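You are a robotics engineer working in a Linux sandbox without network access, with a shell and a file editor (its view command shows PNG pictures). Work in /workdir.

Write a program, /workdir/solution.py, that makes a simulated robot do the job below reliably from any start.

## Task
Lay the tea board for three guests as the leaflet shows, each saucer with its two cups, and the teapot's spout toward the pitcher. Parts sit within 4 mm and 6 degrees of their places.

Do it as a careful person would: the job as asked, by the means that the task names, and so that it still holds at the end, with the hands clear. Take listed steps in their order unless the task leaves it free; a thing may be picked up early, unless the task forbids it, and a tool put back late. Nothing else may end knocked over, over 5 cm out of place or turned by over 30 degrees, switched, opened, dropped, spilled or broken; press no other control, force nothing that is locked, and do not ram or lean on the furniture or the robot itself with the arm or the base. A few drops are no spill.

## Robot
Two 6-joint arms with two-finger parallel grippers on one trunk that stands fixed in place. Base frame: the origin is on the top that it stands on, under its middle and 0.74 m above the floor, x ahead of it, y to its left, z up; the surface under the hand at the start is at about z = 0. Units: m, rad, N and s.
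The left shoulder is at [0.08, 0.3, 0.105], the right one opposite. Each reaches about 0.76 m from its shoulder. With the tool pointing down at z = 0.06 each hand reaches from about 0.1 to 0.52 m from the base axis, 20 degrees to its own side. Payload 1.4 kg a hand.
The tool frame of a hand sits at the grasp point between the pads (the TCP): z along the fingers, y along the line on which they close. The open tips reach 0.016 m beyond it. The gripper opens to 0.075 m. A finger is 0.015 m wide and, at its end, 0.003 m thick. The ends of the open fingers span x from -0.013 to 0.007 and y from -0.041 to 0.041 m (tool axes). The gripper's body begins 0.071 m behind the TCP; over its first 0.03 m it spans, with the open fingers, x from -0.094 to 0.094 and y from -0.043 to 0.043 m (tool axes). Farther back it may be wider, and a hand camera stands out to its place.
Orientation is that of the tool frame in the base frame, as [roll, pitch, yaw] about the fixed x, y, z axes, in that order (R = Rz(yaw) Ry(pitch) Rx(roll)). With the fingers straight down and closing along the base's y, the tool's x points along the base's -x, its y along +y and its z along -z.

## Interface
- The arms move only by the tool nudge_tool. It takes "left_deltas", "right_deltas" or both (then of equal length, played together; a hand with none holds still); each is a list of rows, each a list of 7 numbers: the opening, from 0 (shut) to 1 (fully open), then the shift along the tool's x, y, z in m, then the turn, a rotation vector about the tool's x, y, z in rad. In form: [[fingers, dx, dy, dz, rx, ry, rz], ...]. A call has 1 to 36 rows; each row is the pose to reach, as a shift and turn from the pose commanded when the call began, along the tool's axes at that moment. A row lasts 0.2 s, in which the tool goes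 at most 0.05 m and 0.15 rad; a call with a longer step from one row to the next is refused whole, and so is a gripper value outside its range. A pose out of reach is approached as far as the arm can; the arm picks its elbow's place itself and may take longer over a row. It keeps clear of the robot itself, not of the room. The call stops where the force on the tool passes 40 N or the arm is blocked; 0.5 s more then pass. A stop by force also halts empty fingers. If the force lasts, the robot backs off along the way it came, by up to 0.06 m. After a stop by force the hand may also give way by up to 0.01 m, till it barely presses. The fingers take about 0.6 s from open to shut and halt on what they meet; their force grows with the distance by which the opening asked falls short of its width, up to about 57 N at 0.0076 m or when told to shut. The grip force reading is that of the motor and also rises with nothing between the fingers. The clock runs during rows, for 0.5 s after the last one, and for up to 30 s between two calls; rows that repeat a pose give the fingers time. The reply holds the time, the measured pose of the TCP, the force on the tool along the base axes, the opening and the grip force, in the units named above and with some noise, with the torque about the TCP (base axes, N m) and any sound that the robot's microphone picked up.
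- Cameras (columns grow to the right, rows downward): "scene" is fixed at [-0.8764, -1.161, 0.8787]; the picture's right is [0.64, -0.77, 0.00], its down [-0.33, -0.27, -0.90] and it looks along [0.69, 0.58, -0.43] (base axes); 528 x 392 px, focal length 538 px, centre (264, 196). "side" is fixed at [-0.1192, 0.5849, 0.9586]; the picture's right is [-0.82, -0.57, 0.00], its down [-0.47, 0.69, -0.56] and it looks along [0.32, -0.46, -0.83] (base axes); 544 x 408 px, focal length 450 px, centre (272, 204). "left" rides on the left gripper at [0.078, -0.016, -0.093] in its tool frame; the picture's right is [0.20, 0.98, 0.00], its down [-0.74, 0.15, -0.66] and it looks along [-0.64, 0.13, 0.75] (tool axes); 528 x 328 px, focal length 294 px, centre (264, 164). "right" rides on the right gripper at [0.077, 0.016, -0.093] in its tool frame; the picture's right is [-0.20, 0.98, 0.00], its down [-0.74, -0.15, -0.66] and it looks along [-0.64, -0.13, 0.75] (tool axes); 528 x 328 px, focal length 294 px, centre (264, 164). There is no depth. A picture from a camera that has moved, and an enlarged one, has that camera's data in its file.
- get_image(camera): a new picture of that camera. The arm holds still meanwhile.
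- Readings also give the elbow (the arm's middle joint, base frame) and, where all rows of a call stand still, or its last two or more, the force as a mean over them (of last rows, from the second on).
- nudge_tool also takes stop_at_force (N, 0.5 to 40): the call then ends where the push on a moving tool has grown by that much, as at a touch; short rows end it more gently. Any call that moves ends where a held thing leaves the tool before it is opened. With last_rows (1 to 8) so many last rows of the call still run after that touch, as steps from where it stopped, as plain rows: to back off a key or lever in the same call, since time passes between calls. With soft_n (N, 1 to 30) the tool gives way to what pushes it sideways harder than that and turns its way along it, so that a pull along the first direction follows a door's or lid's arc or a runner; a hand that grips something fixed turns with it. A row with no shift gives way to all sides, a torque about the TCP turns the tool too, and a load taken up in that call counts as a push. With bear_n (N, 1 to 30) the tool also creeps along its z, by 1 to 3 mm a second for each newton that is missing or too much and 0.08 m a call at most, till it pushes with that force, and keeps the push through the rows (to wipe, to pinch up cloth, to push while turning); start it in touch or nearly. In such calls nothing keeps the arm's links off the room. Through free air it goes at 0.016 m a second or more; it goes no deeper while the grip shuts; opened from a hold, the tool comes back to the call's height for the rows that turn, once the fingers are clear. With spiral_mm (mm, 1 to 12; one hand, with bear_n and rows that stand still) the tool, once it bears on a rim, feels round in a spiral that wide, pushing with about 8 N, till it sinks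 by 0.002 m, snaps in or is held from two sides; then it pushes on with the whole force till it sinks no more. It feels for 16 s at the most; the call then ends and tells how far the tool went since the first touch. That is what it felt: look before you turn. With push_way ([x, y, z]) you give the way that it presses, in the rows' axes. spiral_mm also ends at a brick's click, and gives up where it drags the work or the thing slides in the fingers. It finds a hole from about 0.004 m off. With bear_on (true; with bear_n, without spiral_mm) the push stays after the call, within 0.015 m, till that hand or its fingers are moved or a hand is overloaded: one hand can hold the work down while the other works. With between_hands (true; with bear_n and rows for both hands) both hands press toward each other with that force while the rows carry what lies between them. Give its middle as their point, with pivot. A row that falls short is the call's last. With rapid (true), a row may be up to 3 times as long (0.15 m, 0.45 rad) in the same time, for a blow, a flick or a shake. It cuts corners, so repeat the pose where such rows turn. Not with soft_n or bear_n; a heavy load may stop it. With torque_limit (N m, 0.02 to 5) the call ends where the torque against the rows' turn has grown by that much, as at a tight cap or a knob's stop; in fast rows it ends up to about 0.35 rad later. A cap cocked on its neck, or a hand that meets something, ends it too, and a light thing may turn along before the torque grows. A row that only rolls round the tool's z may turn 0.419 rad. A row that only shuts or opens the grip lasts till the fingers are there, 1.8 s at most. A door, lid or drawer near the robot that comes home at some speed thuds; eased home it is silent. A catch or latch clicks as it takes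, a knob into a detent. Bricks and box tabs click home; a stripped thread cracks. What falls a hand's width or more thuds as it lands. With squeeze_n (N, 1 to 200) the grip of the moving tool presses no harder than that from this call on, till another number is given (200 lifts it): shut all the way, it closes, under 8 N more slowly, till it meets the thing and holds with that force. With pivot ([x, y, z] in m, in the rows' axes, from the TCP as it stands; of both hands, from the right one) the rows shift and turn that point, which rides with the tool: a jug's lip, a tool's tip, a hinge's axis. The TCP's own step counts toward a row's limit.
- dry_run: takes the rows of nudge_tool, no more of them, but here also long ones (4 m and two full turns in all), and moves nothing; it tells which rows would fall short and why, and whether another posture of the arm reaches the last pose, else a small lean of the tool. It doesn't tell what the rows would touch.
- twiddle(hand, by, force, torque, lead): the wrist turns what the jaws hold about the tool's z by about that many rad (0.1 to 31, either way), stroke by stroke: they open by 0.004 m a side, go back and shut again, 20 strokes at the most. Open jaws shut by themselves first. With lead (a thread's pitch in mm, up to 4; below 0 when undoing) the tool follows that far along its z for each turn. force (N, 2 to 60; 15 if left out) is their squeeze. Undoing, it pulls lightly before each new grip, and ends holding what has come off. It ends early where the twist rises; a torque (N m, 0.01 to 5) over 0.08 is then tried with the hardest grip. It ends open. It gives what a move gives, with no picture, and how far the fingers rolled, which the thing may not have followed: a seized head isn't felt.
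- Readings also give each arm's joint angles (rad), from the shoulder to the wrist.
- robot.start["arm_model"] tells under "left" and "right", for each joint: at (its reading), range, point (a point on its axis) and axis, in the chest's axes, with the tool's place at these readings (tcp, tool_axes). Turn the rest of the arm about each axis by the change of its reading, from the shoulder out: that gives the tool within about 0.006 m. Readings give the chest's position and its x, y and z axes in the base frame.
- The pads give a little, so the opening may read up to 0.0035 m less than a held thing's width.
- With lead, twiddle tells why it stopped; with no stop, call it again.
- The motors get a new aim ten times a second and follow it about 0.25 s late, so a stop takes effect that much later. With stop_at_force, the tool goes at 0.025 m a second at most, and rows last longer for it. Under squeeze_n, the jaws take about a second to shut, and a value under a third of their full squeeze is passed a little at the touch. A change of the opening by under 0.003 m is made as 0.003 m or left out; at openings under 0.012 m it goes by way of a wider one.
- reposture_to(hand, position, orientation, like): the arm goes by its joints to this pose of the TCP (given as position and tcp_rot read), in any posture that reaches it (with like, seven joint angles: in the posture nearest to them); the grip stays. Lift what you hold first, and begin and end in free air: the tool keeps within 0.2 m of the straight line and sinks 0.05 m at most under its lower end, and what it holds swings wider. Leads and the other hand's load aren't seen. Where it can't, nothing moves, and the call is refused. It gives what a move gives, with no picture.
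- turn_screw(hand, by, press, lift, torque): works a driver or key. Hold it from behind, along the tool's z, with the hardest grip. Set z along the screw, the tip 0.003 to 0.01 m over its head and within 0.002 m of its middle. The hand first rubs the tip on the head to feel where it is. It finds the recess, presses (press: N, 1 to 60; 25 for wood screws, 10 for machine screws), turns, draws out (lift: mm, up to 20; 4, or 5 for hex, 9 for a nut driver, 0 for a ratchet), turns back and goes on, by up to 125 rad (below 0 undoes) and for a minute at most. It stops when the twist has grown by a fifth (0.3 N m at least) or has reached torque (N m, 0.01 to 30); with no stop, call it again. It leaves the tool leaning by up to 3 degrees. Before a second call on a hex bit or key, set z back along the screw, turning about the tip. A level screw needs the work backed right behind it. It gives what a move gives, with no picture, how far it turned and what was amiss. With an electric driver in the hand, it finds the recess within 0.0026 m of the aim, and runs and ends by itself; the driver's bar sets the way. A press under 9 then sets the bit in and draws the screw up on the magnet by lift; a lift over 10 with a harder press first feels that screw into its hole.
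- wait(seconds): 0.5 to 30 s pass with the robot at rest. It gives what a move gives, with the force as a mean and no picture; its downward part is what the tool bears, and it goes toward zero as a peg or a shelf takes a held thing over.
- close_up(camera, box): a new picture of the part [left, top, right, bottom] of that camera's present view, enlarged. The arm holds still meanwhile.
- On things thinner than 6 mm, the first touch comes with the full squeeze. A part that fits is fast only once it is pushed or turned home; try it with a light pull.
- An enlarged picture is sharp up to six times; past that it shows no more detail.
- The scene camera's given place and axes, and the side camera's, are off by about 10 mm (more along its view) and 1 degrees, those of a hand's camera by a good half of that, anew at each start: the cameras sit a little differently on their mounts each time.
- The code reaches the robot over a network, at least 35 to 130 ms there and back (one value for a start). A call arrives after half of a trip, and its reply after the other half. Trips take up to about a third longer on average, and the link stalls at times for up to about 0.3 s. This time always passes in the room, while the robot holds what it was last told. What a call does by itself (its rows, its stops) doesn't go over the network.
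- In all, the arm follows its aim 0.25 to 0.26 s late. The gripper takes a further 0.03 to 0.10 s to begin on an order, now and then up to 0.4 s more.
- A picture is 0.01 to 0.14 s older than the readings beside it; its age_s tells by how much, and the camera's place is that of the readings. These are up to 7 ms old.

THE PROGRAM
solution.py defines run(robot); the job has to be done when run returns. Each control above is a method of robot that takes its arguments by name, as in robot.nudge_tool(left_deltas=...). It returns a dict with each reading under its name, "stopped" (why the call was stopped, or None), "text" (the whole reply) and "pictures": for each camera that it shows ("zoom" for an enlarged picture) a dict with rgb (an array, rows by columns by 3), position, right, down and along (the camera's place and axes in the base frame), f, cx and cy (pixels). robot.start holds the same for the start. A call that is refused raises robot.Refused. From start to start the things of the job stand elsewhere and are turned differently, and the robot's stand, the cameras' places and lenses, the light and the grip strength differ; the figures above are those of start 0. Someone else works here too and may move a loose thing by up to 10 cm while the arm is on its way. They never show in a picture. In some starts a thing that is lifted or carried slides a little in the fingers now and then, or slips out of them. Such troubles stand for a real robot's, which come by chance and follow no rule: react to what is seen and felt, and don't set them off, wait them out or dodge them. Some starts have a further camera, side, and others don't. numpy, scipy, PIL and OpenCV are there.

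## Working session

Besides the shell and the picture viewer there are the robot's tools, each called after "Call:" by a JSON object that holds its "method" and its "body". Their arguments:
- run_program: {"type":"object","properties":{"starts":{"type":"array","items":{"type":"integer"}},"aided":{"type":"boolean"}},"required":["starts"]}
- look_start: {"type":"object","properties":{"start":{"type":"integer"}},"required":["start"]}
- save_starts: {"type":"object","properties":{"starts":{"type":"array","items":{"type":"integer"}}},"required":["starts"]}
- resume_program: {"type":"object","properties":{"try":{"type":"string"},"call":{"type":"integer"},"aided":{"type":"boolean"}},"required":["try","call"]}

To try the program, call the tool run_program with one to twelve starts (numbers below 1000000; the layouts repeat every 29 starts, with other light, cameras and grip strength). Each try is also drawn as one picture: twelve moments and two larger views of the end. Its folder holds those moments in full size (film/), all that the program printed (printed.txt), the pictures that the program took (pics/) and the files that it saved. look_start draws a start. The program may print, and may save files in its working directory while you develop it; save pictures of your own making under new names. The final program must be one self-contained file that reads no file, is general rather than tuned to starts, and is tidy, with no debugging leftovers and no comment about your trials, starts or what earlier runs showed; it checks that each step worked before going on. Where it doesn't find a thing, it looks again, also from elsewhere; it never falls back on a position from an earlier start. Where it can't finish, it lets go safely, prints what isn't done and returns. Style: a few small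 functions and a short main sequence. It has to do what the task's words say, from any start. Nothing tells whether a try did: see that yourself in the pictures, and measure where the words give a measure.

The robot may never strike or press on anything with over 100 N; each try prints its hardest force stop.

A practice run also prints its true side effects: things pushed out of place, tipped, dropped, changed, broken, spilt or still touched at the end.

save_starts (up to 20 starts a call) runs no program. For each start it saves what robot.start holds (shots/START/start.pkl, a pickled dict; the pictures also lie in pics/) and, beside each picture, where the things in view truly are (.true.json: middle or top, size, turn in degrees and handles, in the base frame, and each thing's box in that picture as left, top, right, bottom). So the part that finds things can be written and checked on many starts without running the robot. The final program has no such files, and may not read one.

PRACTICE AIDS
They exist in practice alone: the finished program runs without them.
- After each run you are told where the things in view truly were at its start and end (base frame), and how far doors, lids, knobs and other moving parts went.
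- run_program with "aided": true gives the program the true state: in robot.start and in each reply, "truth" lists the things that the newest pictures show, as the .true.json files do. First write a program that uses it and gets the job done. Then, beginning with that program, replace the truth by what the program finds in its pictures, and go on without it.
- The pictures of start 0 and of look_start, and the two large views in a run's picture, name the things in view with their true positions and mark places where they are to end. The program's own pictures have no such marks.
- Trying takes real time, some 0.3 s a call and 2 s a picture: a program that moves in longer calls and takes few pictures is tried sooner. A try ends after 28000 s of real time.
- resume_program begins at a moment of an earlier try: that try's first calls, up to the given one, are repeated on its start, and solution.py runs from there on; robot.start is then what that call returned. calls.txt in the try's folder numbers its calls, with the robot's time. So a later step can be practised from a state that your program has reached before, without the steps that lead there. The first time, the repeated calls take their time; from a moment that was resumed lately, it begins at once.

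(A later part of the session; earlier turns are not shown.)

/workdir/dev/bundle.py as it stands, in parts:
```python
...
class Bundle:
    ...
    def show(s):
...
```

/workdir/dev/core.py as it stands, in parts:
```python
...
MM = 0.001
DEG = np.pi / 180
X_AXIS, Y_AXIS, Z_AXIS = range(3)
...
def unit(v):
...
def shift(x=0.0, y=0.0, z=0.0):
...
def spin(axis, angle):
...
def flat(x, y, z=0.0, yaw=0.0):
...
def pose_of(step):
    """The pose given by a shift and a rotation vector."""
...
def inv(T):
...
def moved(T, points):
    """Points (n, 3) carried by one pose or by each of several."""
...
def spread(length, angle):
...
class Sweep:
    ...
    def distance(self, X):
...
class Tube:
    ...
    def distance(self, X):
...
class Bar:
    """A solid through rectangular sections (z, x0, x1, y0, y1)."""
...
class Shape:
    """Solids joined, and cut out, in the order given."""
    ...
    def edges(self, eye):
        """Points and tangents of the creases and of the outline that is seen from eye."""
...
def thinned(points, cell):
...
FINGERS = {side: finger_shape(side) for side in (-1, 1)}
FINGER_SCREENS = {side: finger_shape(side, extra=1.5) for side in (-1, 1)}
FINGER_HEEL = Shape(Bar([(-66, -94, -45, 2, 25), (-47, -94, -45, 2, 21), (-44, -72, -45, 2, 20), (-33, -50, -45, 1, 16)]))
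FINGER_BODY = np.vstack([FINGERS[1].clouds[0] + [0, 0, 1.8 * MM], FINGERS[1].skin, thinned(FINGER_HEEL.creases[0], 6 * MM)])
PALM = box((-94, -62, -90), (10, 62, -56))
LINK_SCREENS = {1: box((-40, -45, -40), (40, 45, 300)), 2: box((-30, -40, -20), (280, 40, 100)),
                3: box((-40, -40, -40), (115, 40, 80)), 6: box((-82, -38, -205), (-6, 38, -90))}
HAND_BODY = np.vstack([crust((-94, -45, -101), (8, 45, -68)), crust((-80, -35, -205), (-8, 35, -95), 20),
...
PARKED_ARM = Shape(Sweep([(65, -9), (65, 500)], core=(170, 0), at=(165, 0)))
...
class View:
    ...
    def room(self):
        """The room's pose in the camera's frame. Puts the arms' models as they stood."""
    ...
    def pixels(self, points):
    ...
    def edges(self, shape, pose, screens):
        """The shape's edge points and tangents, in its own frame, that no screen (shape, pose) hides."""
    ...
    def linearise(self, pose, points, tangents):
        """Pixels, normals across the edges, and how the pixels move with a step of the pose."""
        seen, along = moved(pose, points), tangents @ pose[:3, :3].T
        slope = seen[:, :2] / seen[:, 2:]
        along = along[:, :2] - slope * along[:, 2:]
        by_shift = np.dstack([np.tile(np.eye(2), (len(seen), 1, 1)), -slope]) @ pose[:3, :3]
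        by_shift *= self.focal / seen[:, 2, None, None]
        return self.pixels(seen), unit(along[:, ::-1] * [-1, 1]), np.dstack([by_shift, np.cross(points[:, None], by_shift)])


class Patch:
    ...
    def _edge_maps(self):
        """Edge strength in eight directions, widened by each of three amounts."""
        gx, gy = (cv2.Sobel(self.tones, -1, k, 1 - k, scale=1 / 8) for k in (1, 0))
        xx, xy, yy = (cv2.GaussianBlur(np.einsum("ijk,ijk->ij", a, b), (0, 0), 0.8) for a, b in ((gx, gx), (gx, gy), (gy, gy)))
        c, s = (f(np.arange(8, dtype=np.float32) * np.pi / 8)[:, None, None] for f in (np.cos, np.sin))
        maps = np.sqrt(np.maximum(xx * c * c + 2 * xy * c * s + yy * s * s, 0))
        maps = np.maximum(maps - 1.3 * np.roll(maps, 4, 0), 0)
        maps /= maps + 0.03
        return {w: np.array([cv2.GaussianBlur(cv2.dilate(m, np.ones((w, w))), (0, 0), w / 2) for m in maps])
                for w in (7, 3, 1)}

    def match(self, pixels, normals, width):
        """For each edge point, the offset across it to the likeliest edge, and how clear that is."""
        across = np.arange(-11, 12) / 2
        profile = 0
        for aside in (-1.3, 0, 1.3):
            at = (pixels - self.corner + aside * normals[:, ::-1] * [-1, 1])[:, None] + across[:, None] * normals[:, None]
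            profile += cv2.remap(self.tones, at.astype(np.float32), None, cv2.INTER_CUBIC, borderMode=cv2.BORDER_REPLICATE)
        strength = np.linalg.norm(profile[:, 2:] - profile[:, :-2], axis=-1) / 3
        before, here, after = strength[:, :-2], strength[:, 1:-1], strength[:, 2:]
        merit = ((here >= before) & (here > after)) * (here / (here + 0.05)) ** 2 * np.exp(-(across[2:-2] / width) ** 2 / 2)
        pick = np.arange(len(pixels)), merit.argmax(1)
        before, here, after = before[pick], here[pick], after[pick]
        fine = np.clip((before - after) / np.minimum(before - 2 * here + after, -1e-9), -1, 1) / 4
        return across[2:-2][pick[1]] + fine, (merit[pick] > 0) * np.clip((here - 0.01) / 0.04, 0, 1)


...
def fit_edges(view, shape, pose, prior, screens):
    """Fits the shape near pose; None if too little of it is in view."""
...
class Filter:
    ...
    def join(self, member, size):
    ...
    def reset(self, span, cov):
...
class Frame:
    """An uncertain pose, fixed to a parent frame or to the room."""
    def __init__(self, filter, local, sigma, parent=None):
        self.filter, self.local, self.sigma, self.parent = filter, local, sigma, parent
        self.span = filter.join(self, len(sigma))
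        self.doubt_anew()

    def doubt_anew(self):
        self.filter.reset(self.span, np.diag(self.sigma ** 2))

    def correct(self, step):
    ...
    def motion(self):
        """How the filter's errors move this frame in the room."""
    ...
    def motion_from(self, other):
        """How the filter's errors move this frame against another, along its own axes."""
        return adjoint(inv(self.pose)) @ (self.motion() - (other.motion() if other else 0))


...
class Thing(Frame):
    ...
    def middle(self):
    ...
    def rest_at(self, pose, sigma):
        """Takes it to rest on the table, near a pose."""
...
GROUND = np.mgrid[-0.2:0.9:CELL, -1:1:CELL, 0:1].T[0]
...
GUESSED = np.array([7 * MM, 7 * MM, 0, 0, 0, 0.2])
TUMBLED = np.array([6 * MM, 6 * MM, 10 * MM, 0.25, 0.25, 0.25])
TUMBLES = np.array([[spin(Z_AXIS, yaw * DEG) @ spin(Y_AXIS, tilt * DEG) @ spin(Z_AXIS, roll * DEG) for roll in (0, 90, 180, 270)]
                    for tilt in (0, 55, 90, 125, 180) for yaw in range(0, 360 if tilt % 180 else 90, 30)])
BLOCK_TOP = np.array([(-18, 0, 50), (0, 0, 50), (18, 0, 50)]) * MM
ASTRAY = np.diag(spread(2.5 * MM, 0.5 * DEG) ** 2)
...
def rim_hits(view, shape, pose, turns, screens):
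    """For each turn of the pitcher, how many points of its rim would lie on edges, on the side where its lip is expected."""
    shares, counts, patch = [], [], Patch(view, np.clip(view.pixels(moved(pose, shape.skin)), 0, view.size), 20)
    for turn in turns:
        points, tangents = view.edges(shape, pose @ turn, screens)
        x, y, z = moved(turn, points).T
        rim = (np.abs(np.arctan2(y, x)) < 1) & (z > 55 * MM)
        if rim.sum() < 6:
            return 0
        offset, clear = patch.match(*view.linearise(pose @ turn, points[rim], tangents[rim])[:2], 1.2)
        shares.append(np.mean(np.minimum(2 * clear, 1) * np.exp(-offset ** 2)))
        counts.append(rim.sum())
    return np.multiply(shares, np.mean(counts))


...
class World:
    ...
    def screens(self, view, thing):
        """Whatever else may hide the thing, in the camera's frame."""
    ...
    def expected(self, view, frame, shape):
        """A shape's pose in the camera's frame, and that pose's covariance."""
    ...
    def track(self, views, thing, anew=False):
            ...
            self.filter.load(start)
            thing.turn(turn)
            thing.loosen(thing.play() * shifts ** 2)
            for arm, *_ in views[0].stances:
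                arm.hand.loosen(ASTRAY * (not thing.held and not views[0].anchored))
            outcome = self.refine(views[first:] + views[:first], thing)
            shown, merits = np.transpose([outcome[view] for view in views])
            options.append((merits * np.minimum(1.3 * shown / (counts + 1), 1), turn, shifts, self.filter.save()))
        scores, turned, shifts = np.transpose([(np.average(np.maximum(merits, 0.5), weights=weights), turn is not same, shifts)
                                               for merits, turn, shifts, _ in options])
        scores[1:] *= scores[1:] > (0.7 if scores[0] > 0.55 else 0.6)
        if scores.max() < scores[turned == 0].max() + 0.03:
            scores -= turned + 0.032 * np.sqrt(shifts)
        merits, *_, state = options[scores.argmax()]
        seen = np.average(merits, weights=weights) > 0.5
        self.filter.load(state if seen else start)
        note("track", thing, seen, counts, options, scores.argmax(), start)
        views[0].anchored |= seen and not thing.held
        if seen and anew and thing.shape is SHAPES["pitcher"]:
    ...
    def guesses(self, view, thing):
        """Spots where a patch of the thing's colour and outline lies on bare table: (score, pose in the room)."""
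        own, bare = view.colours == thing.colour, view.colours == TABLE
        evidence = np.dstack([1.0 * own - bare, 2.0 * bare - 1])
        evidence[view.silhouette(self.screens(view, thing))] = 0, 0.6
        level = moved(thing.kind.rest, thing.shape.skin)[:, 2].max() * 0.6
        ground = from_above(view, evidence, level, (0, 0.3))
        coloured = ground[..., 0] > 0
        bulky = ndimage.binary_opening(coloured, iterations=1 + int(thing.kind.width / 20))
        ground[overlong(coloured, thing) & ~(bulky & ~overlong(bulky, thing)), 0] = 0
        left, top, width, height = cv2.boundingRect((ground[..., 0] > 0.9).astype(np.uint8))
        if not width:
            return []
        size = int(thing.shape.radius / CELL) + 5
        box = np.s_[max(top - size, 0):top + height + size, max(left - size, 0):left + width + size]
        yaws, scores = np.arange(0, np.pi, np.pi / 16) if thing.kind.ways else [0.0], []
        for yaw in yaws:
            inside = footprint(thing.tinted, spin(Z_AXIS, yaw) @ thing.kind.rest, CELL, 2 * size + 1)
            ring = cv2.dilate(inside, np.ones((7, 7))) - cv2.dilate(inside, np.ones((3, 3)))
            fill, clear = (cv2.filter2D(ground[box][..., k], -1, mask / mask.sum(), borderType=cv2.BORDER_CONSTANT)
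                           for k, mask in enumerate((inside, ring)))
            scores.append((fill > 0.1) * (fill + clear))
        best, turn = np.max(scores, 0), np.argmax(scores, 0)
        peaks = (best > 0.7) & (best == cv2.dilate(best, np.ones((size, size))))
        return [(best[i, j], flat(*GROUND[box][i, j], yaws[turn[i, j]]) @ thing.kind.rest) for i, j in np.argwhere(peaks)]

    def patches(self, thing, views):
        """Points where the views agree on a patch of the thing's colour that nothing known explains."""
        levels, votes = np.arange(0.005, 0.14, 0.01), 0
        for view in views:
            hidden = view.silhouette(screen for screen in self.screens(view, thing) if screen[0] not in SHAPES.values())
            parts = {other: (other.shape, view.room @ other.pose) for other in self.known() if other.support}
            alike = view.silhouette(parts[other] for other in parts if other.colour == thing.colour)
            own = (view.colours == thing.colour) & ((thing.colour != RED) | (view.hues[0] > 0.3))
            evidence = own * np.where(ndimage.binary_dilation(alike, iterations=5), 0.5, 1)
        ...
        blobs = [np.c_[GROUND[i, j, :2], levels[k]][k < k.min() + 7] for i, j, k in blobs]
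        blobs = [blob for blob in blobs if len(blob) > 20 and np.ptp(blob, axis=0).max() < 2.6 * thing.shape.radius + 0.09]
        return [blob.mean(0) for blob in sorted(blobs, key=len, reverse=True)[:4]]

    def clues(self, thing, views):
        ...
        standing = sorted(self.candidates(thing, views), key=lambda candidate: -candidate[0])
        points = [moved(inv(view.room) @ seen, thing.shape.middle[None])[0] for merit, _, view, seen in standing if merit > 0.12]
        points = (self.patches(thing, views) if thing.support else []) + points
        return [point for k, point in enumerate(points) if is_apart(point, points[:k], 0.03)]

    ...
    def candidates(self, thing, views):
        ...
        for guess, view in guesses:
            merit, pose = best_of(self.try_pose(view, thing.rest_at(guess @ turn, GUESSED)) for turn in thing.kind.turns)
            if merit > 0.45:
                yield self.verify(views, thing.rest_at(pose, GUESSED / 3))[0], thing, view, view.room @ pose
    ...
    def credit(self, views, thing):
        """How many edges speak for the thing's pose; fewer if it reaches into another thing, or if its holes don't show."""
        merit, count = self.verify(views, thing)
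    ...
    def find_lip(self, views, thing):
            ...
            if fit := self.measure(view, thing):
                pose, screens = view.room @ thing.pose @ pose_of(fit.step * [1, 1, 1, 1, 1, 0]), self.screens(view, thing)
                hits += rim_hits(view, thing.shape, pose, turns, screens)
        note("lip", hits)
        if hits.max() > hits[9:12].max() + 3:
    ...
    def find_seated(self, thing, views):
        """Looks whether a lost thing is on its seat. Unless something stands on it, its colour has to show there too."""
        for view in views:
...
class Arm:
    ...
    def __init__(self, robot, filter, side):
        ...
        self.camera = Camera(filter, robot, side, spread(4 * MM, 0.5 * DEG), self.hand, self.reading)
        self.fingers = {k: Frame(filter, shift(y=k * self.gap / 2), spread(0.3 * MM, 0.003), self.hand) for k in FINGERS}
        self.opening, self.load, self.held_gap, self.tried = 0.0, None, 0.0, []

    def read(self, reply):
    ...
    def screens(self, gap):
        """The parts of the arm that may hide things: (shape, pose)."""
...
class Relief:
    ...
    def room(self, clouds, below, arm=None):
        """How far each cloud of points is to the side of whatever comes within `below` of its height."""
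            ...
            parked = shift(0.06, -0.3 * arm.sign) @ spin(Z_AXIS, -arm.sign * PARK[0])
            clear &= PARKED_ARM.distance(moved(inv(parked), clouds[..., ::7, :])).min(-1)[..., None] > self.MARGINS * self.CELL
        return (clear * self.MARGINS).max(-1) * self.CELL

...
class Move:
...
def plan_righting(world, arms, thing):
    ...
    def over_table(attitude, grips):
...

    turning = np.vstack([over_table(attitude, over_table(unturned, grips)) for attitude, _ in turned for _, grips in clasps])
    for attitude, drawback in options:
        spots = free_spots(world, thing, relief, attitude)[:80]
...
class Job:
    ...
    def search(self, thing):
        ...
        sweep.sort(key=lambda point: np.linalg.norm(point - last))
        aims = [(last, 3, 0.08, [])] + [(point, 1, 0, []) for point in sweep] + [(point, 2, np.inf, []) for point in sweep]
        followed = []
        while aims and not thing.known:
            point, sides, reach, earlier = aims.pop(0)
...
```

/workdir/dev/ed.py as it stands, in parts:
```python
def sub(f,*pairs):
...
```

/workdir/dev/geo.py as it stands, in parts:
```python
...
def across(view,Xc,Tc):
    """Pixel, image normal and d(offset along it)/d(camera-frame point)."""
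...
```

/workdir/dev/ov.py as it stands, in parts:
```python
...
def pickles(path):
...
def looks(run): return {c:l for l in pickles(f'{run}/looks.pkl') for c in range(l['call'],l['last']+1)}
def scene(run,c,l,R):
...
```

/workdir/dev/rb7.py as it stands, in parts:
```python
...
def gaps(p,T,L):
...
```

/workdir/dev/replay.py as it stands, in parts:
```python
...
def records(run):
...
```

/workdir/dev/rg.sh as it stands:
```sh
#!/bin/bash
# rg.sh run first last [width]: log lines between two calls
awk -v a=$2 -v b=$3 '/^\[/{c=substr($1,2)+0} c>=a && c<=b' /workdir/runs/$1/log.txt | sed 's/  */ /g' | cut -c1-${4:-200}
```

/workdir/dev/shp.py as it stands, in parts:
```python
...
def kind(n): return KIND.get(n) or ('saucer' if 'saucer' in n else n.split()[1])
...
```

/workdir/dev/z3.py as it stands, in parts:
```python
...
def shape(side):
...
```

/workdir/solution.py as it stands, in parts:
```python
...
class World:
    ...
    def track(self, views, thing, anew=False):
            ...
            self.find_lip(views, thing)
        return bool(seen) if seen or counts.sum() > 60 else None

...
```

```bash
cd /workdir/dev; export OMP_NUM_THREADS=1 OPENBLAS_NUM_THREADS=1; cat ed.py; cat > e10.py <<'E'
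from ed import *
sub('p2b', """FINGER_HEEL = Shape(Bar([(-66, -94, -45, 2, 25), (-47, -94, -45, 2, 21), (-44, -72, -45, 2, 20), (-33, -50, -45, 1, 16)]))
FINGER_BODY = np.vstack([FINGERS[1].clouds[0] + [0, 0, 1.8 * MM], FINGERS[1].skin, thinned(FINGER_HEEL.creases[0], 6 * MM)])
""", """FINGER_HEEL = Shape(Bar([(-66, -94, -45, 2, 25), (-47, -94, -45, 2, 21), (-44, -72, -45, 2, 20),
                         (-33, -50, -45, 1, 16)]))
FINGER_BODY = np.vstack([FINGERS[1].clouds[0] + [0, 0, 1.8 * MM], FINGERS[1].skin,
                         thinned(FINGER_HEEL.creases[0], 6 * MM)])
""")
sub('p4', """        return self.pixels(seen), unit(along[:, ::-1] * [-1, 1]), np.dstack([by_shift, np.cross(points[:, None], by_shift)])
""", """        by_turn = np.cross(points[:, None], by_shift)
        return self.pixels(seen), unit(along[:, ::-1] * [-1, 1]), np.dstack([by_shift, by_turn])
""", """(0, 0), 0.8) for a, b in ((gx, gx), (gx, gy), (gy, gy)))""", """(0, 0), 0.8)
                      for a, b in ((gx, gx), (gx, gy), (gy, gy)))""",
"""            at = (pixels - self.corner + aside * normals[:, ::-1] * [-1, 1])[:, None] + across[:, None] * normals[:, None]
            profile += cv2.remap(self.tones, at.astype(np.float32), None, cv2.INTER_CUBIC, borderMode=cv2.BORDER_REPLICATE)
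""", """            middles = pixels - self.corner + aside * normals[:, ::-1] * [-1, 1]
            at = (middles[:, None] + across[:, None] * normals[:, None]).astype(np.float32)
            profile += cv2.remap(self.tones, at, None, cv2.INTER_CUBIC, borderMode=cv2.BORDER_REPLICATE)
""", """        merit = ((here >= before) & (here > after)) * (here / (here + 0.05)) ** 2 * np.exp(-(across[2:-2] / width) ** 2 / 2)
""", """        peaks = (here >= before) & (here > after)
        merit = peaks * (here / (here + 0.05)) ** 2 * np.exp(-(across[2:-2] / width) ** 2 / 2)
""")
sub('p6', """spin(Z_AXIS, roll * DEG) for roll in (0, 90, 180, 270)]
""", """spin(Z_AXIS, roll * DEG)
                     for roll in (0, 90, 180, 270)]
""", '''"""For each turn of the pitcher, how many points of its rim would lie on edges, on the side where its lip is expected."""''',
'''"""For each turn of the pitcher, how many points of its rim near the expected lip would lie on edges."""''',
"""        scores, turned, shifts = np.transpose([(np.average(np.maximum(merits, 0.5), weights=weights), turn is not same, shifts)
                                               for merits, turn, shifts, _ in options])
""", """        scores = np.array([np.average(np.maximum(merits, 0.5), weights=weights) for merits, *_ in options])
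        turned, shifts = np.transpose([(turn is not same, shifts) for _, turn, shifts, _ in options])
""", """        return [(best[i, j], flat(*GROUND[box][i, j], yaws[turn[i, j]]) @ thing.kind.rest) for i, j in np.argwhere(peaks)]
""", """        return [(best[i, j], flat(*GROUND[box][i, j], yaws[turn[i, j]]) @ thing.kind.rest)
                for i, j in np.argwhere(peaks)]
""", """        blobs = [blob for blob in blobs if len(blob) > 20 and np.ptp(blob, axis=0).max() < 2.6 * thing.shape.radius + 0.09]
""", """        longest = 2.6 * thing.shape.radius + 0.09
        blobs = [blob for blob in blobs if len(blob) > 20 and np.ptp(blob, axis=0).max() < longest]
""", """thing.shape.middle[None])[0] for merit, _, view, seen in standing if merit > 0.12]""", """thing.shape.middle[None])[0]
                  for merit, _, view, seen in standing if merit > 0.12]""",
"""thing.rest_at(guess @ turn, GUESSED)) for turn in thing.kind.turns)""", """thing.rest_at(guess @ turn, GUESSED))
                                  for turn in thing.kind.turns)""",
'''"""How many edges speak for the thing's pose; fewer if it reaches into another thing, or if its holes don't show."""''',
'''"""How many edges speak for the thing's pose; fewer if it reaches into something, or its holes don't show."""''',
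"""                pose, screens = view.room @ thing.pose @ pose_of(fit.step * [1, 1, 1, 1, 1, 0]), self.screens(view, thing)
                hits += rim_hits(view, thing.shape, pose, turns, screens)
""", """                pose = view.room @ thing.pose @ pose_of(fit.step * [1, 1, 1, 1, 1, 0])
                hits += rim_hits(view, thing.shape, pose, turns, self.screens(view, thing))
""", '''"""Looks whether a lost thing is on its seat. Unless something stands on it, its colour has to show there too."""''',
'''"""Looks whether a lost thing is on its seat. If nothing stands on it, its colour has to show there too."""''')
sub('p7', """        self.fingers = {k: Frame(filter, shift(y=k * self.gap / 2), spread(0.3 * MM, 0.003), self.hand) for k in FINGERS}
""", """        self.fingers = {k: Frame(filter, shift(y=k * self.gap / 2), spread(0.3 * MM, 0.003), self.hand)
                        for k in FINGERS}
""")
sub('p8', """            clear &= PARKED_ARM.distance(moved(inv(parked), clouds[..., ::7, :])).min(-1)[..., None] > self.MARGINS * self.CELL
""", """            gaps = PARKED_ARM.distance(moved(inv(parked), clouds[..., ::7, :]))
            clear &= gaps.min(-1)[..., None] > self.MARGINS * self.CELL
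""", """over_table(unturned, grips)) for attitude, _ in turned for _, grips in clasps])""", """over_table(unturned, grips))
                         for attitude, _ in turned for _, grips in clasps])""")
sub('p9', """        aims = [(last, 3, 0.08, [])] + [(point, 1, 0, []) for point in sweep] + [(point, 2, np.inf, []) for point in sweep]
        followed = []
""", """        aims, followed = [(last, 3, 0.08, [])], []
        aims += [(point, sides, reach, []) for sides, reach in ((1, 0), (2, np.inf)) for point in sweep]
""")
sub('p5', """        self.span = filter.join(self, len(sigma))
        self.doubt_anew()

    def doubt_anew(self):
        self.filter.reset(self.span, np.diag(self.sigma ** 2))
""", """        self.span = filter.join(self, len(sigma))
        filter.reset(self.span, np.diag(sigma ** 2))
""", "(self.motion() - (other.motion() if other else 0))", "(self.motion() - other.motion())")
E
grep -n "doubt_anew\|motion_from" src/*.py | cut -c1-110; python e10.py; python mk.py; python lint.py
```

```text
def sub(f,*pairs):
    p='/workdir/dev/'+(f if '/' in f or f.endswith('.py') else [x for x in __import__('glob').glob('/workdir/dev/src/'+f+'_*.py')][0][13:]); s=open(p).read()
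    for a,b in zip(pairs[::2],pairs[1::2]):
        assert s.count(a)==1,(s.count(a),a); s=s.replace(a,b)
    open(p,'w').write(s)
def between(f,a,b,new):
    p=__import__('glob').glob('/workdir/dev/src/'+f+'_*.py')[0]; s=open(p).read(); i=s.index(a); j=s.index(b,i) if b else len(s); open(p,'w').write(s[:i]+new+s[j:])
src/p5_filter.py:48:        self.doubt_anew()
src/p5_filter.py:50:    def doubt_anew(self):
src/p5_filter.py:72:    def motion_from(self, other):
src/p6_world.py:336:        pose, rows = view.room @ frame.pose, frame.motion_from(view.camera)
src/p6_world.py:342:        self.filter.update(frame.motion_from(view.camera), soften @ fit.info, soften @ fit
2145 lines; note: 0
big plan_route 31
big plan_move 32
unused def run
big track 31
attrs never read set()
```

```bash
cd /workdir/dev; ./rg.sh 035_start102 198 222 260; echo; ./rg.sh 035_start105 45 62 220; echo;  ./rg.sh 035_start108 447 462 220
```

```text
[201 259s] PLACED lid [-0.2 0.5 0. -0. 0. -0.7]
[201 259s] PLAN pitcher 0.9 right tilt 30 30 at [541.3 -97.3 -0.1] 
 see board:204=75 teapot:47=93 brush:104=91 pitcher:176=83 lip3:26/26
[203 264s] TROUBLE the pitcher has to be taken in another way
[203 264s] PLAN pitcher 1.2 right tilt 25 25 at [541.4 -97.6 -0.2] 
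 see board:65=63 brush:137=86 pitcher:188=85 lip0:30/30 strainer:89=85
 see !board:64=45 brush:150=88 pitcher:203=91 strainer:72=90
[208 271s] TROUBLE the board is not where it was
[208 271s] SEARCH board
[215 289s] find board 0.78 False False [368.6 99.2 0. ]
[215 289s] find board 0.77 True True [368.3 99.5 -0.1]
[215 289s] FOUND board [368.9 99.1 12.6] 0 table truth None
[215 289s] PLAN pitcher 1.2 left tilt 45 45 at [539.8 -97.1 -0.1] 
 see pitcher:156=77 lip3:24/24 strainer:99=86
 see pitcher:159=77 strainer:92=84
[222 301s] grasp [ 0.7 -0.7 -0.3 -0.4 0.1 0.2]
 see board:52/698/242=89/92/92 teapot:0/198/52=-/91/66 pan:0/98/48=-/86/81 grate:0/376/187=-/84/85 brush:174/124/168=98/93/92 pitcher:141/99/99=71/89/90 lip0:34/34 infuser:0/85/0=-/73/-
 see board:56/721/219=98/93/90 teapot:0/201/34=-/89/71 pan:0/98/36=-/84/90 grate:32/378/172=71/82/87 brush:148/142/217=87/92/96 pitcher:139/92/99=72/93/91 infuser:0/85/0=-/75/-

[51 103s] STOP | 2 (row 2: the arm would meet the robot's body; short by 0.004 m and 
[52 103s] STOP | 1 (row 1: the arm would meet the robot's body; short by 0.008 m and 
[53 104s] STOP | 1 (row 1: the arm would meet the robot's body; short by 0.007 m and 
[54 105s] STOP | 1 (row 1: the arm would meet the robot's body; short by 0.007 m and 
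[54 105s] grasp [ 6.6 4.5 12.7 -0.1 -0.1 -0.5]
[55 106s] TROUBLE the fingers can't get at the pan
[55 106s] PLAN pan 2.9 right tilt 20 20 at [ 9.2 -154.7 -0. ] 
 see board:551=77 pan:284=86 grate:225=91
 see board:539=79 pan:327=84 grate:366=83 gs:75=81

[448 632s] PLACED green saucer [-0.3 0.7 0.4 -0.1 -0. -0.2]
[448 632s] PLAN white saucer 2.6 left tilt -30 -30 at [596.7 541.9 0. ] 
 see ws:389=73
[451 650s] TROUBLE the white saucer has to be taken in another way
[451 650s] PLAN white saucer 3.3 left tilt -30 -30 at [596.9 542.4 0. ] 
 see !ws:376=22
[453 652s] TROUBLE the white saucer is not where it was
[453 652s] SEARCH white saucer
[459 665s] find white saucer 0.85 False False [597.6 541. 0.9]
[459 665s] find white saucer 0.85 True True [596.5 542.7 0.9]
 see S0:0.85*765 f179:0.94*405 f0:0.84*776 f179:0.94*407 f0:0.85*774 f179:0.94*405 f0:0.84*781
[459 665s] FOUND white saucer [597.5 542.4 7.1] 0 table truth ([0.606, 0.534, 0.008], 0)
[459 665s] PLAN white saucer 4.2 left tilt -35 -35 at [597.5 542.4 0. ] 
 see ws:371=68
 see ws:462=73
```

```bash
cd /workdir/dev; export OMP_NUM_THREADS=1 OPENBLAS_NUM_THREADS=1; python tr.py 035_start108 449 453 "" 2>&1 | cut -c1-200 | head; python ov.py 035_start108 451 453 2>&1 | tail -3
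```

```text
449 30 [   0.9 -245.5 -223.1  -42.1   20.7   12.4 -174.4] p[546.3 525.  218.3] F[-2.8  0.3 -2.9] g64.3
450 6 [  0.9 -38.2  19.1 135.4   2.7  -0.8   5.3] p[571.5 549.   81.6] F[-0.6 -0.7  1.9] g64.3
451 get_image pan[418, 224, 23] y-90 t0 z[8, 38] grate[418, 224, 41] y-91 t0 z[32, 50] teapot[419, 221, 76] y-90 t0 z[45, 106] infuser[420, 222, 92] y-153 t0 z[68, 116] lid[420, 222, 125] y-37 t0 z[10
452 2 [ 0.9 11.4 26.5 -1.3 -3.9  1.6 -2.3] p[603.7 556.9  93.4] F[-5.4 -1.7 -1.2] g64.3
453 get_image pan[418, 224, 23] y-90 t0 z[8, 38] grate[418, 224, 41] y-91 t0 z[32, 50] teapot[419, 221, 76] y-90 t0 z[45, 106] infuser[420, 222, 92] y-153 t0 z[68, 116] lid[420, 222, 125] y-37 t0 z[10
```

View /workdir/dev/a.png

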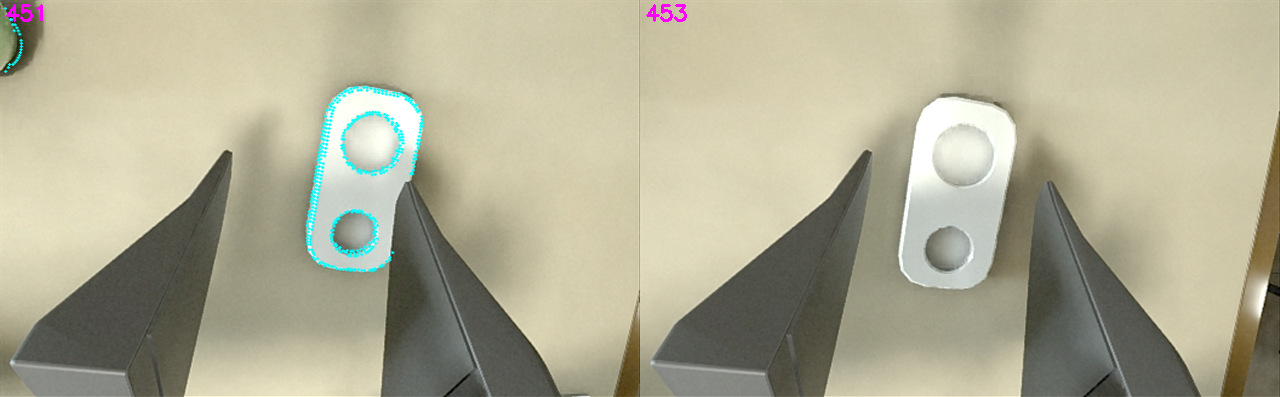

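```bash
cd /workdir/dev; export OMP_NUM_THREADS=1 OPENBLAS_NUM_THREADS=1; cat ov.py; cat > t26.py <<'E'
from ov import *
np.set_printoptions(precision=1,suppress=True)
run='/workdir/runs/035_start108'; R=records(run); LL=pickles(run+'/looks.pkl')
a=[l for l in LL if l['call']==451][0]; b=[l for l in LL if l['call']==453][0]
for l,c in((a,451),(b,453)):
    W,v=scene(run,c,dict(l,poses=a['poses']),R); t=W.things['white saucer']; pose=v.room@t.pose
    fit=fit_edges(v,t.shape,pose,np.diag(np.r_[10*MM,10*MM,2*MM,.03,.03,.1]**2),W.screens(v,t)); print(c,fit.step/spread(MM,DEG),fit.hits,R[c][2]['pictures']['left'].get('age_s'),R[c][2]['pictures']['left']['position'],R[c][2].get('time'))
print(R[452][1],R[452][2]['text'][:600]); print(R[453][2]['text'][:400])
E
python t26.py
```

```text
"""ov.py run call[r][:thing]... : overlays from looks.pkl, enlarged round a thing"""
import sys,pickle,types; from core import *; from mont import mont,Image; from replay import records,files
def pickles(path):
    f=open(path,'rb'); out=[]
    while True:
        try: out.append(pickle.load(f))
        except EOFError: return out
def looks(run): return {c:l for l in pickles(f'{run}/looks.pkl') for c in range(l['call'],l['last']+1)}
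def scene(run,c,l,R):
    W=World(); p=dict(next(iter(R[c][2]['pictures'].values())),rgb=np.array(Image.open(files(run)[c]))[...,:3]); name=R[c][1]['camera']; W.fixtures.append((LEAFLET,l['leaflet']))
    N=types.SimpleNamespace; arms=[N(q=0,gap=g,assume=lambda q:0,screens=lambda gap,L=L,H=H:Arm.screens(N(hand=N(pose=H),foot=N(pose=np.eye(4)),chain=N(links=L)),gap)) for s,(L,H,g) in l['links'].items() if s==name or name in('scene','side')]
    for n,T in l['poses'].items(): W.things[n].local,W.things[n].known=T,True
    return W,View(N(pose=l['cameras'][name]),p,arms)
def draw(W,v,focus=None,size=640,marks=True):
    back=v.room; c,s=np.zeros(2),size/v.size[0]; h=int(size*v.size[1]/v.size[0])
    if focus:
        t=W.things[focus]; u=v.pixels(moved(back@t.pose,t.shape.skin)); w=np.ptp(u,axis=0).max()*1.25+20; s=size/w; c=(u.min(0)+u.max(0))/2-w/2; h=size
    g=(v.rgb/max(np.percentile(v.rgb,99),60)).clip(0,1)**0.6*255
    im=cv2.warpAffine(g.astype('u1'),np.array([[s,0,-c[0]*s],[0,s,-c[1]*s]]),(size,h),flags=cv2.INTER_CUBIC)
    for t in W.known() if marks else []:
        T=back@t.pose
        if not v.contains(moved(T,t.shape.skin)).any(): continue
        for u in (v.pixels(moved(T,v.edges(t.shape,T,W.screens(v,t))[0]))-c)*s: cv2.circle(im,(int(u[0]*16),int(u[1]*16)),14,(255,255,0) if t.name==focus else (0,255,255),-1,cv2.LINE_AA,4)
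    return im
if __name__=='__main__':
    run='/workdir/runs/'+sys.argv[1]; L=looks(run); R=records(run); ims=[]; size=640 if len(sys.argv)<7 else 500
    for a in sys.argv[2:]:
        c,_,f=a.partition(':'); raw=c.endswith('r'); c=min(L,key=lambda k:abs(k-int(c.rstrip('r')))); im=draw(*scene(run,c,L[c],R),f.replace('_',' ') or None,size,marks=not raw); cv2.putText(im,str(c),(5,20),0,.7,(255,0,255),2); ims.append(im)
    h=max(i.shape[0] for i in ims); ims=[np.pad(i,((0,h-i.shape[0]),(0,0),(0,0))) for i in ims]
    Image.fromarray(mont(ims,2 if len(ims)<5 else 3)).save('a.png')
451 [ 0.5  0.3  1.6 -0.6 -0.4 -0. ] 0.7278812396005416 0.03 [0.6 0.6 0.2] None
453 [  2.2 -13.   11.2  -4.4   0.9  -0.4] 0.5335814545422435 0.026 [0.6 0.6 0.2] None
{'left_deltas': [[0.8800000000000001, np.float64(0.005707166779368444), np.float64(0.01331131736893143), np.float64(-0.0005536694829921529), np.float64(-0.032501245825711206), np.float64(0.013382415481501788), np.float64(-0.019411223959382665)], [0.8800000000000001, np.float64(0.011352855696162623), np.float64(0.026491498455457174), np.float64(-0.0013457621103955264), np.float64(-0.06872322031803867), np.float64(0.028034486932648574), np.float64(-0.04093712334037304)]]} time: 651.9
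left_position: [0.6037, 0.5569, 0.0934]
left_tcp_rot: [2.945, -0.515, 1.534]
left_ft_force: [-5.4, -1.7, -1.2]
left_torque: [0.04, -0.02, -0.01]
left_finger_gap: 0.0643
left_gripper_force: 0.0
left_joint angles: [-0.269, 1.075, 0.0, 0.527, 1.169, 1.984, -2.005]
left_elbow: [0.3029, 0.367, 0.2311]
right_position: [-0.0118, -0.6185, 0.2591]
right_tcp_rot: [-2.908, -0.682, -3.072]
right_ft_force: [0.5, -0.4, -0.8]
right_torque: [0.01, -0.04, 0.03]
right_finger_gap: 0.0363
right_gripper_force: 0.1
right_joint angles: [-1.347, -0.002, 0.0, 1.569, 1.396, 2.269, -1.566]
right_elbow: [0.06
taken
```

```bash
cd /workdir/dev; export OMP_NUM_THREADS=1 OPENBLAS_NUM_THREADS=1; cat > e10.py <<'E'
from ed import *
sub('p6', "return bool(seen) if seen or counts.sum() > 60 else None", "return bool(seen) if seen or counts.sum() > (60 if thing.support else 250) else None")
E
python e10.py; python mk.py final; cp ../solution.py final_v1.py; python lint.py; timeout 500 python ev.py 035_start102 130 2>&1 | tail -4 | cut -c1-200; grep -n "open(\|import os\|pickle\|truth" ../solution.py
```

```text
2145 lines; note: 0
big plan_route 31
big plan_move 32
unused def run
big track 31
attrs never read set()
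pan                53[ 1.5 -0.4 -0.2]-1 57[ 1.5 -0.1 -1. ]-0 66[ 1.3  0.7 -0.9]-0
grate              85[1.2 0.5 0.5]0 89[0.8 1.2 0.8]0 101[0.7 1.1 0.2]-0
teapot             117[1.6 0.2 0.9]0 121[ 1.  -0.3  0.5]-1
rms [1.24, 0.69, 0.68] max [1.6 1.2 1. ] cpu 11
```

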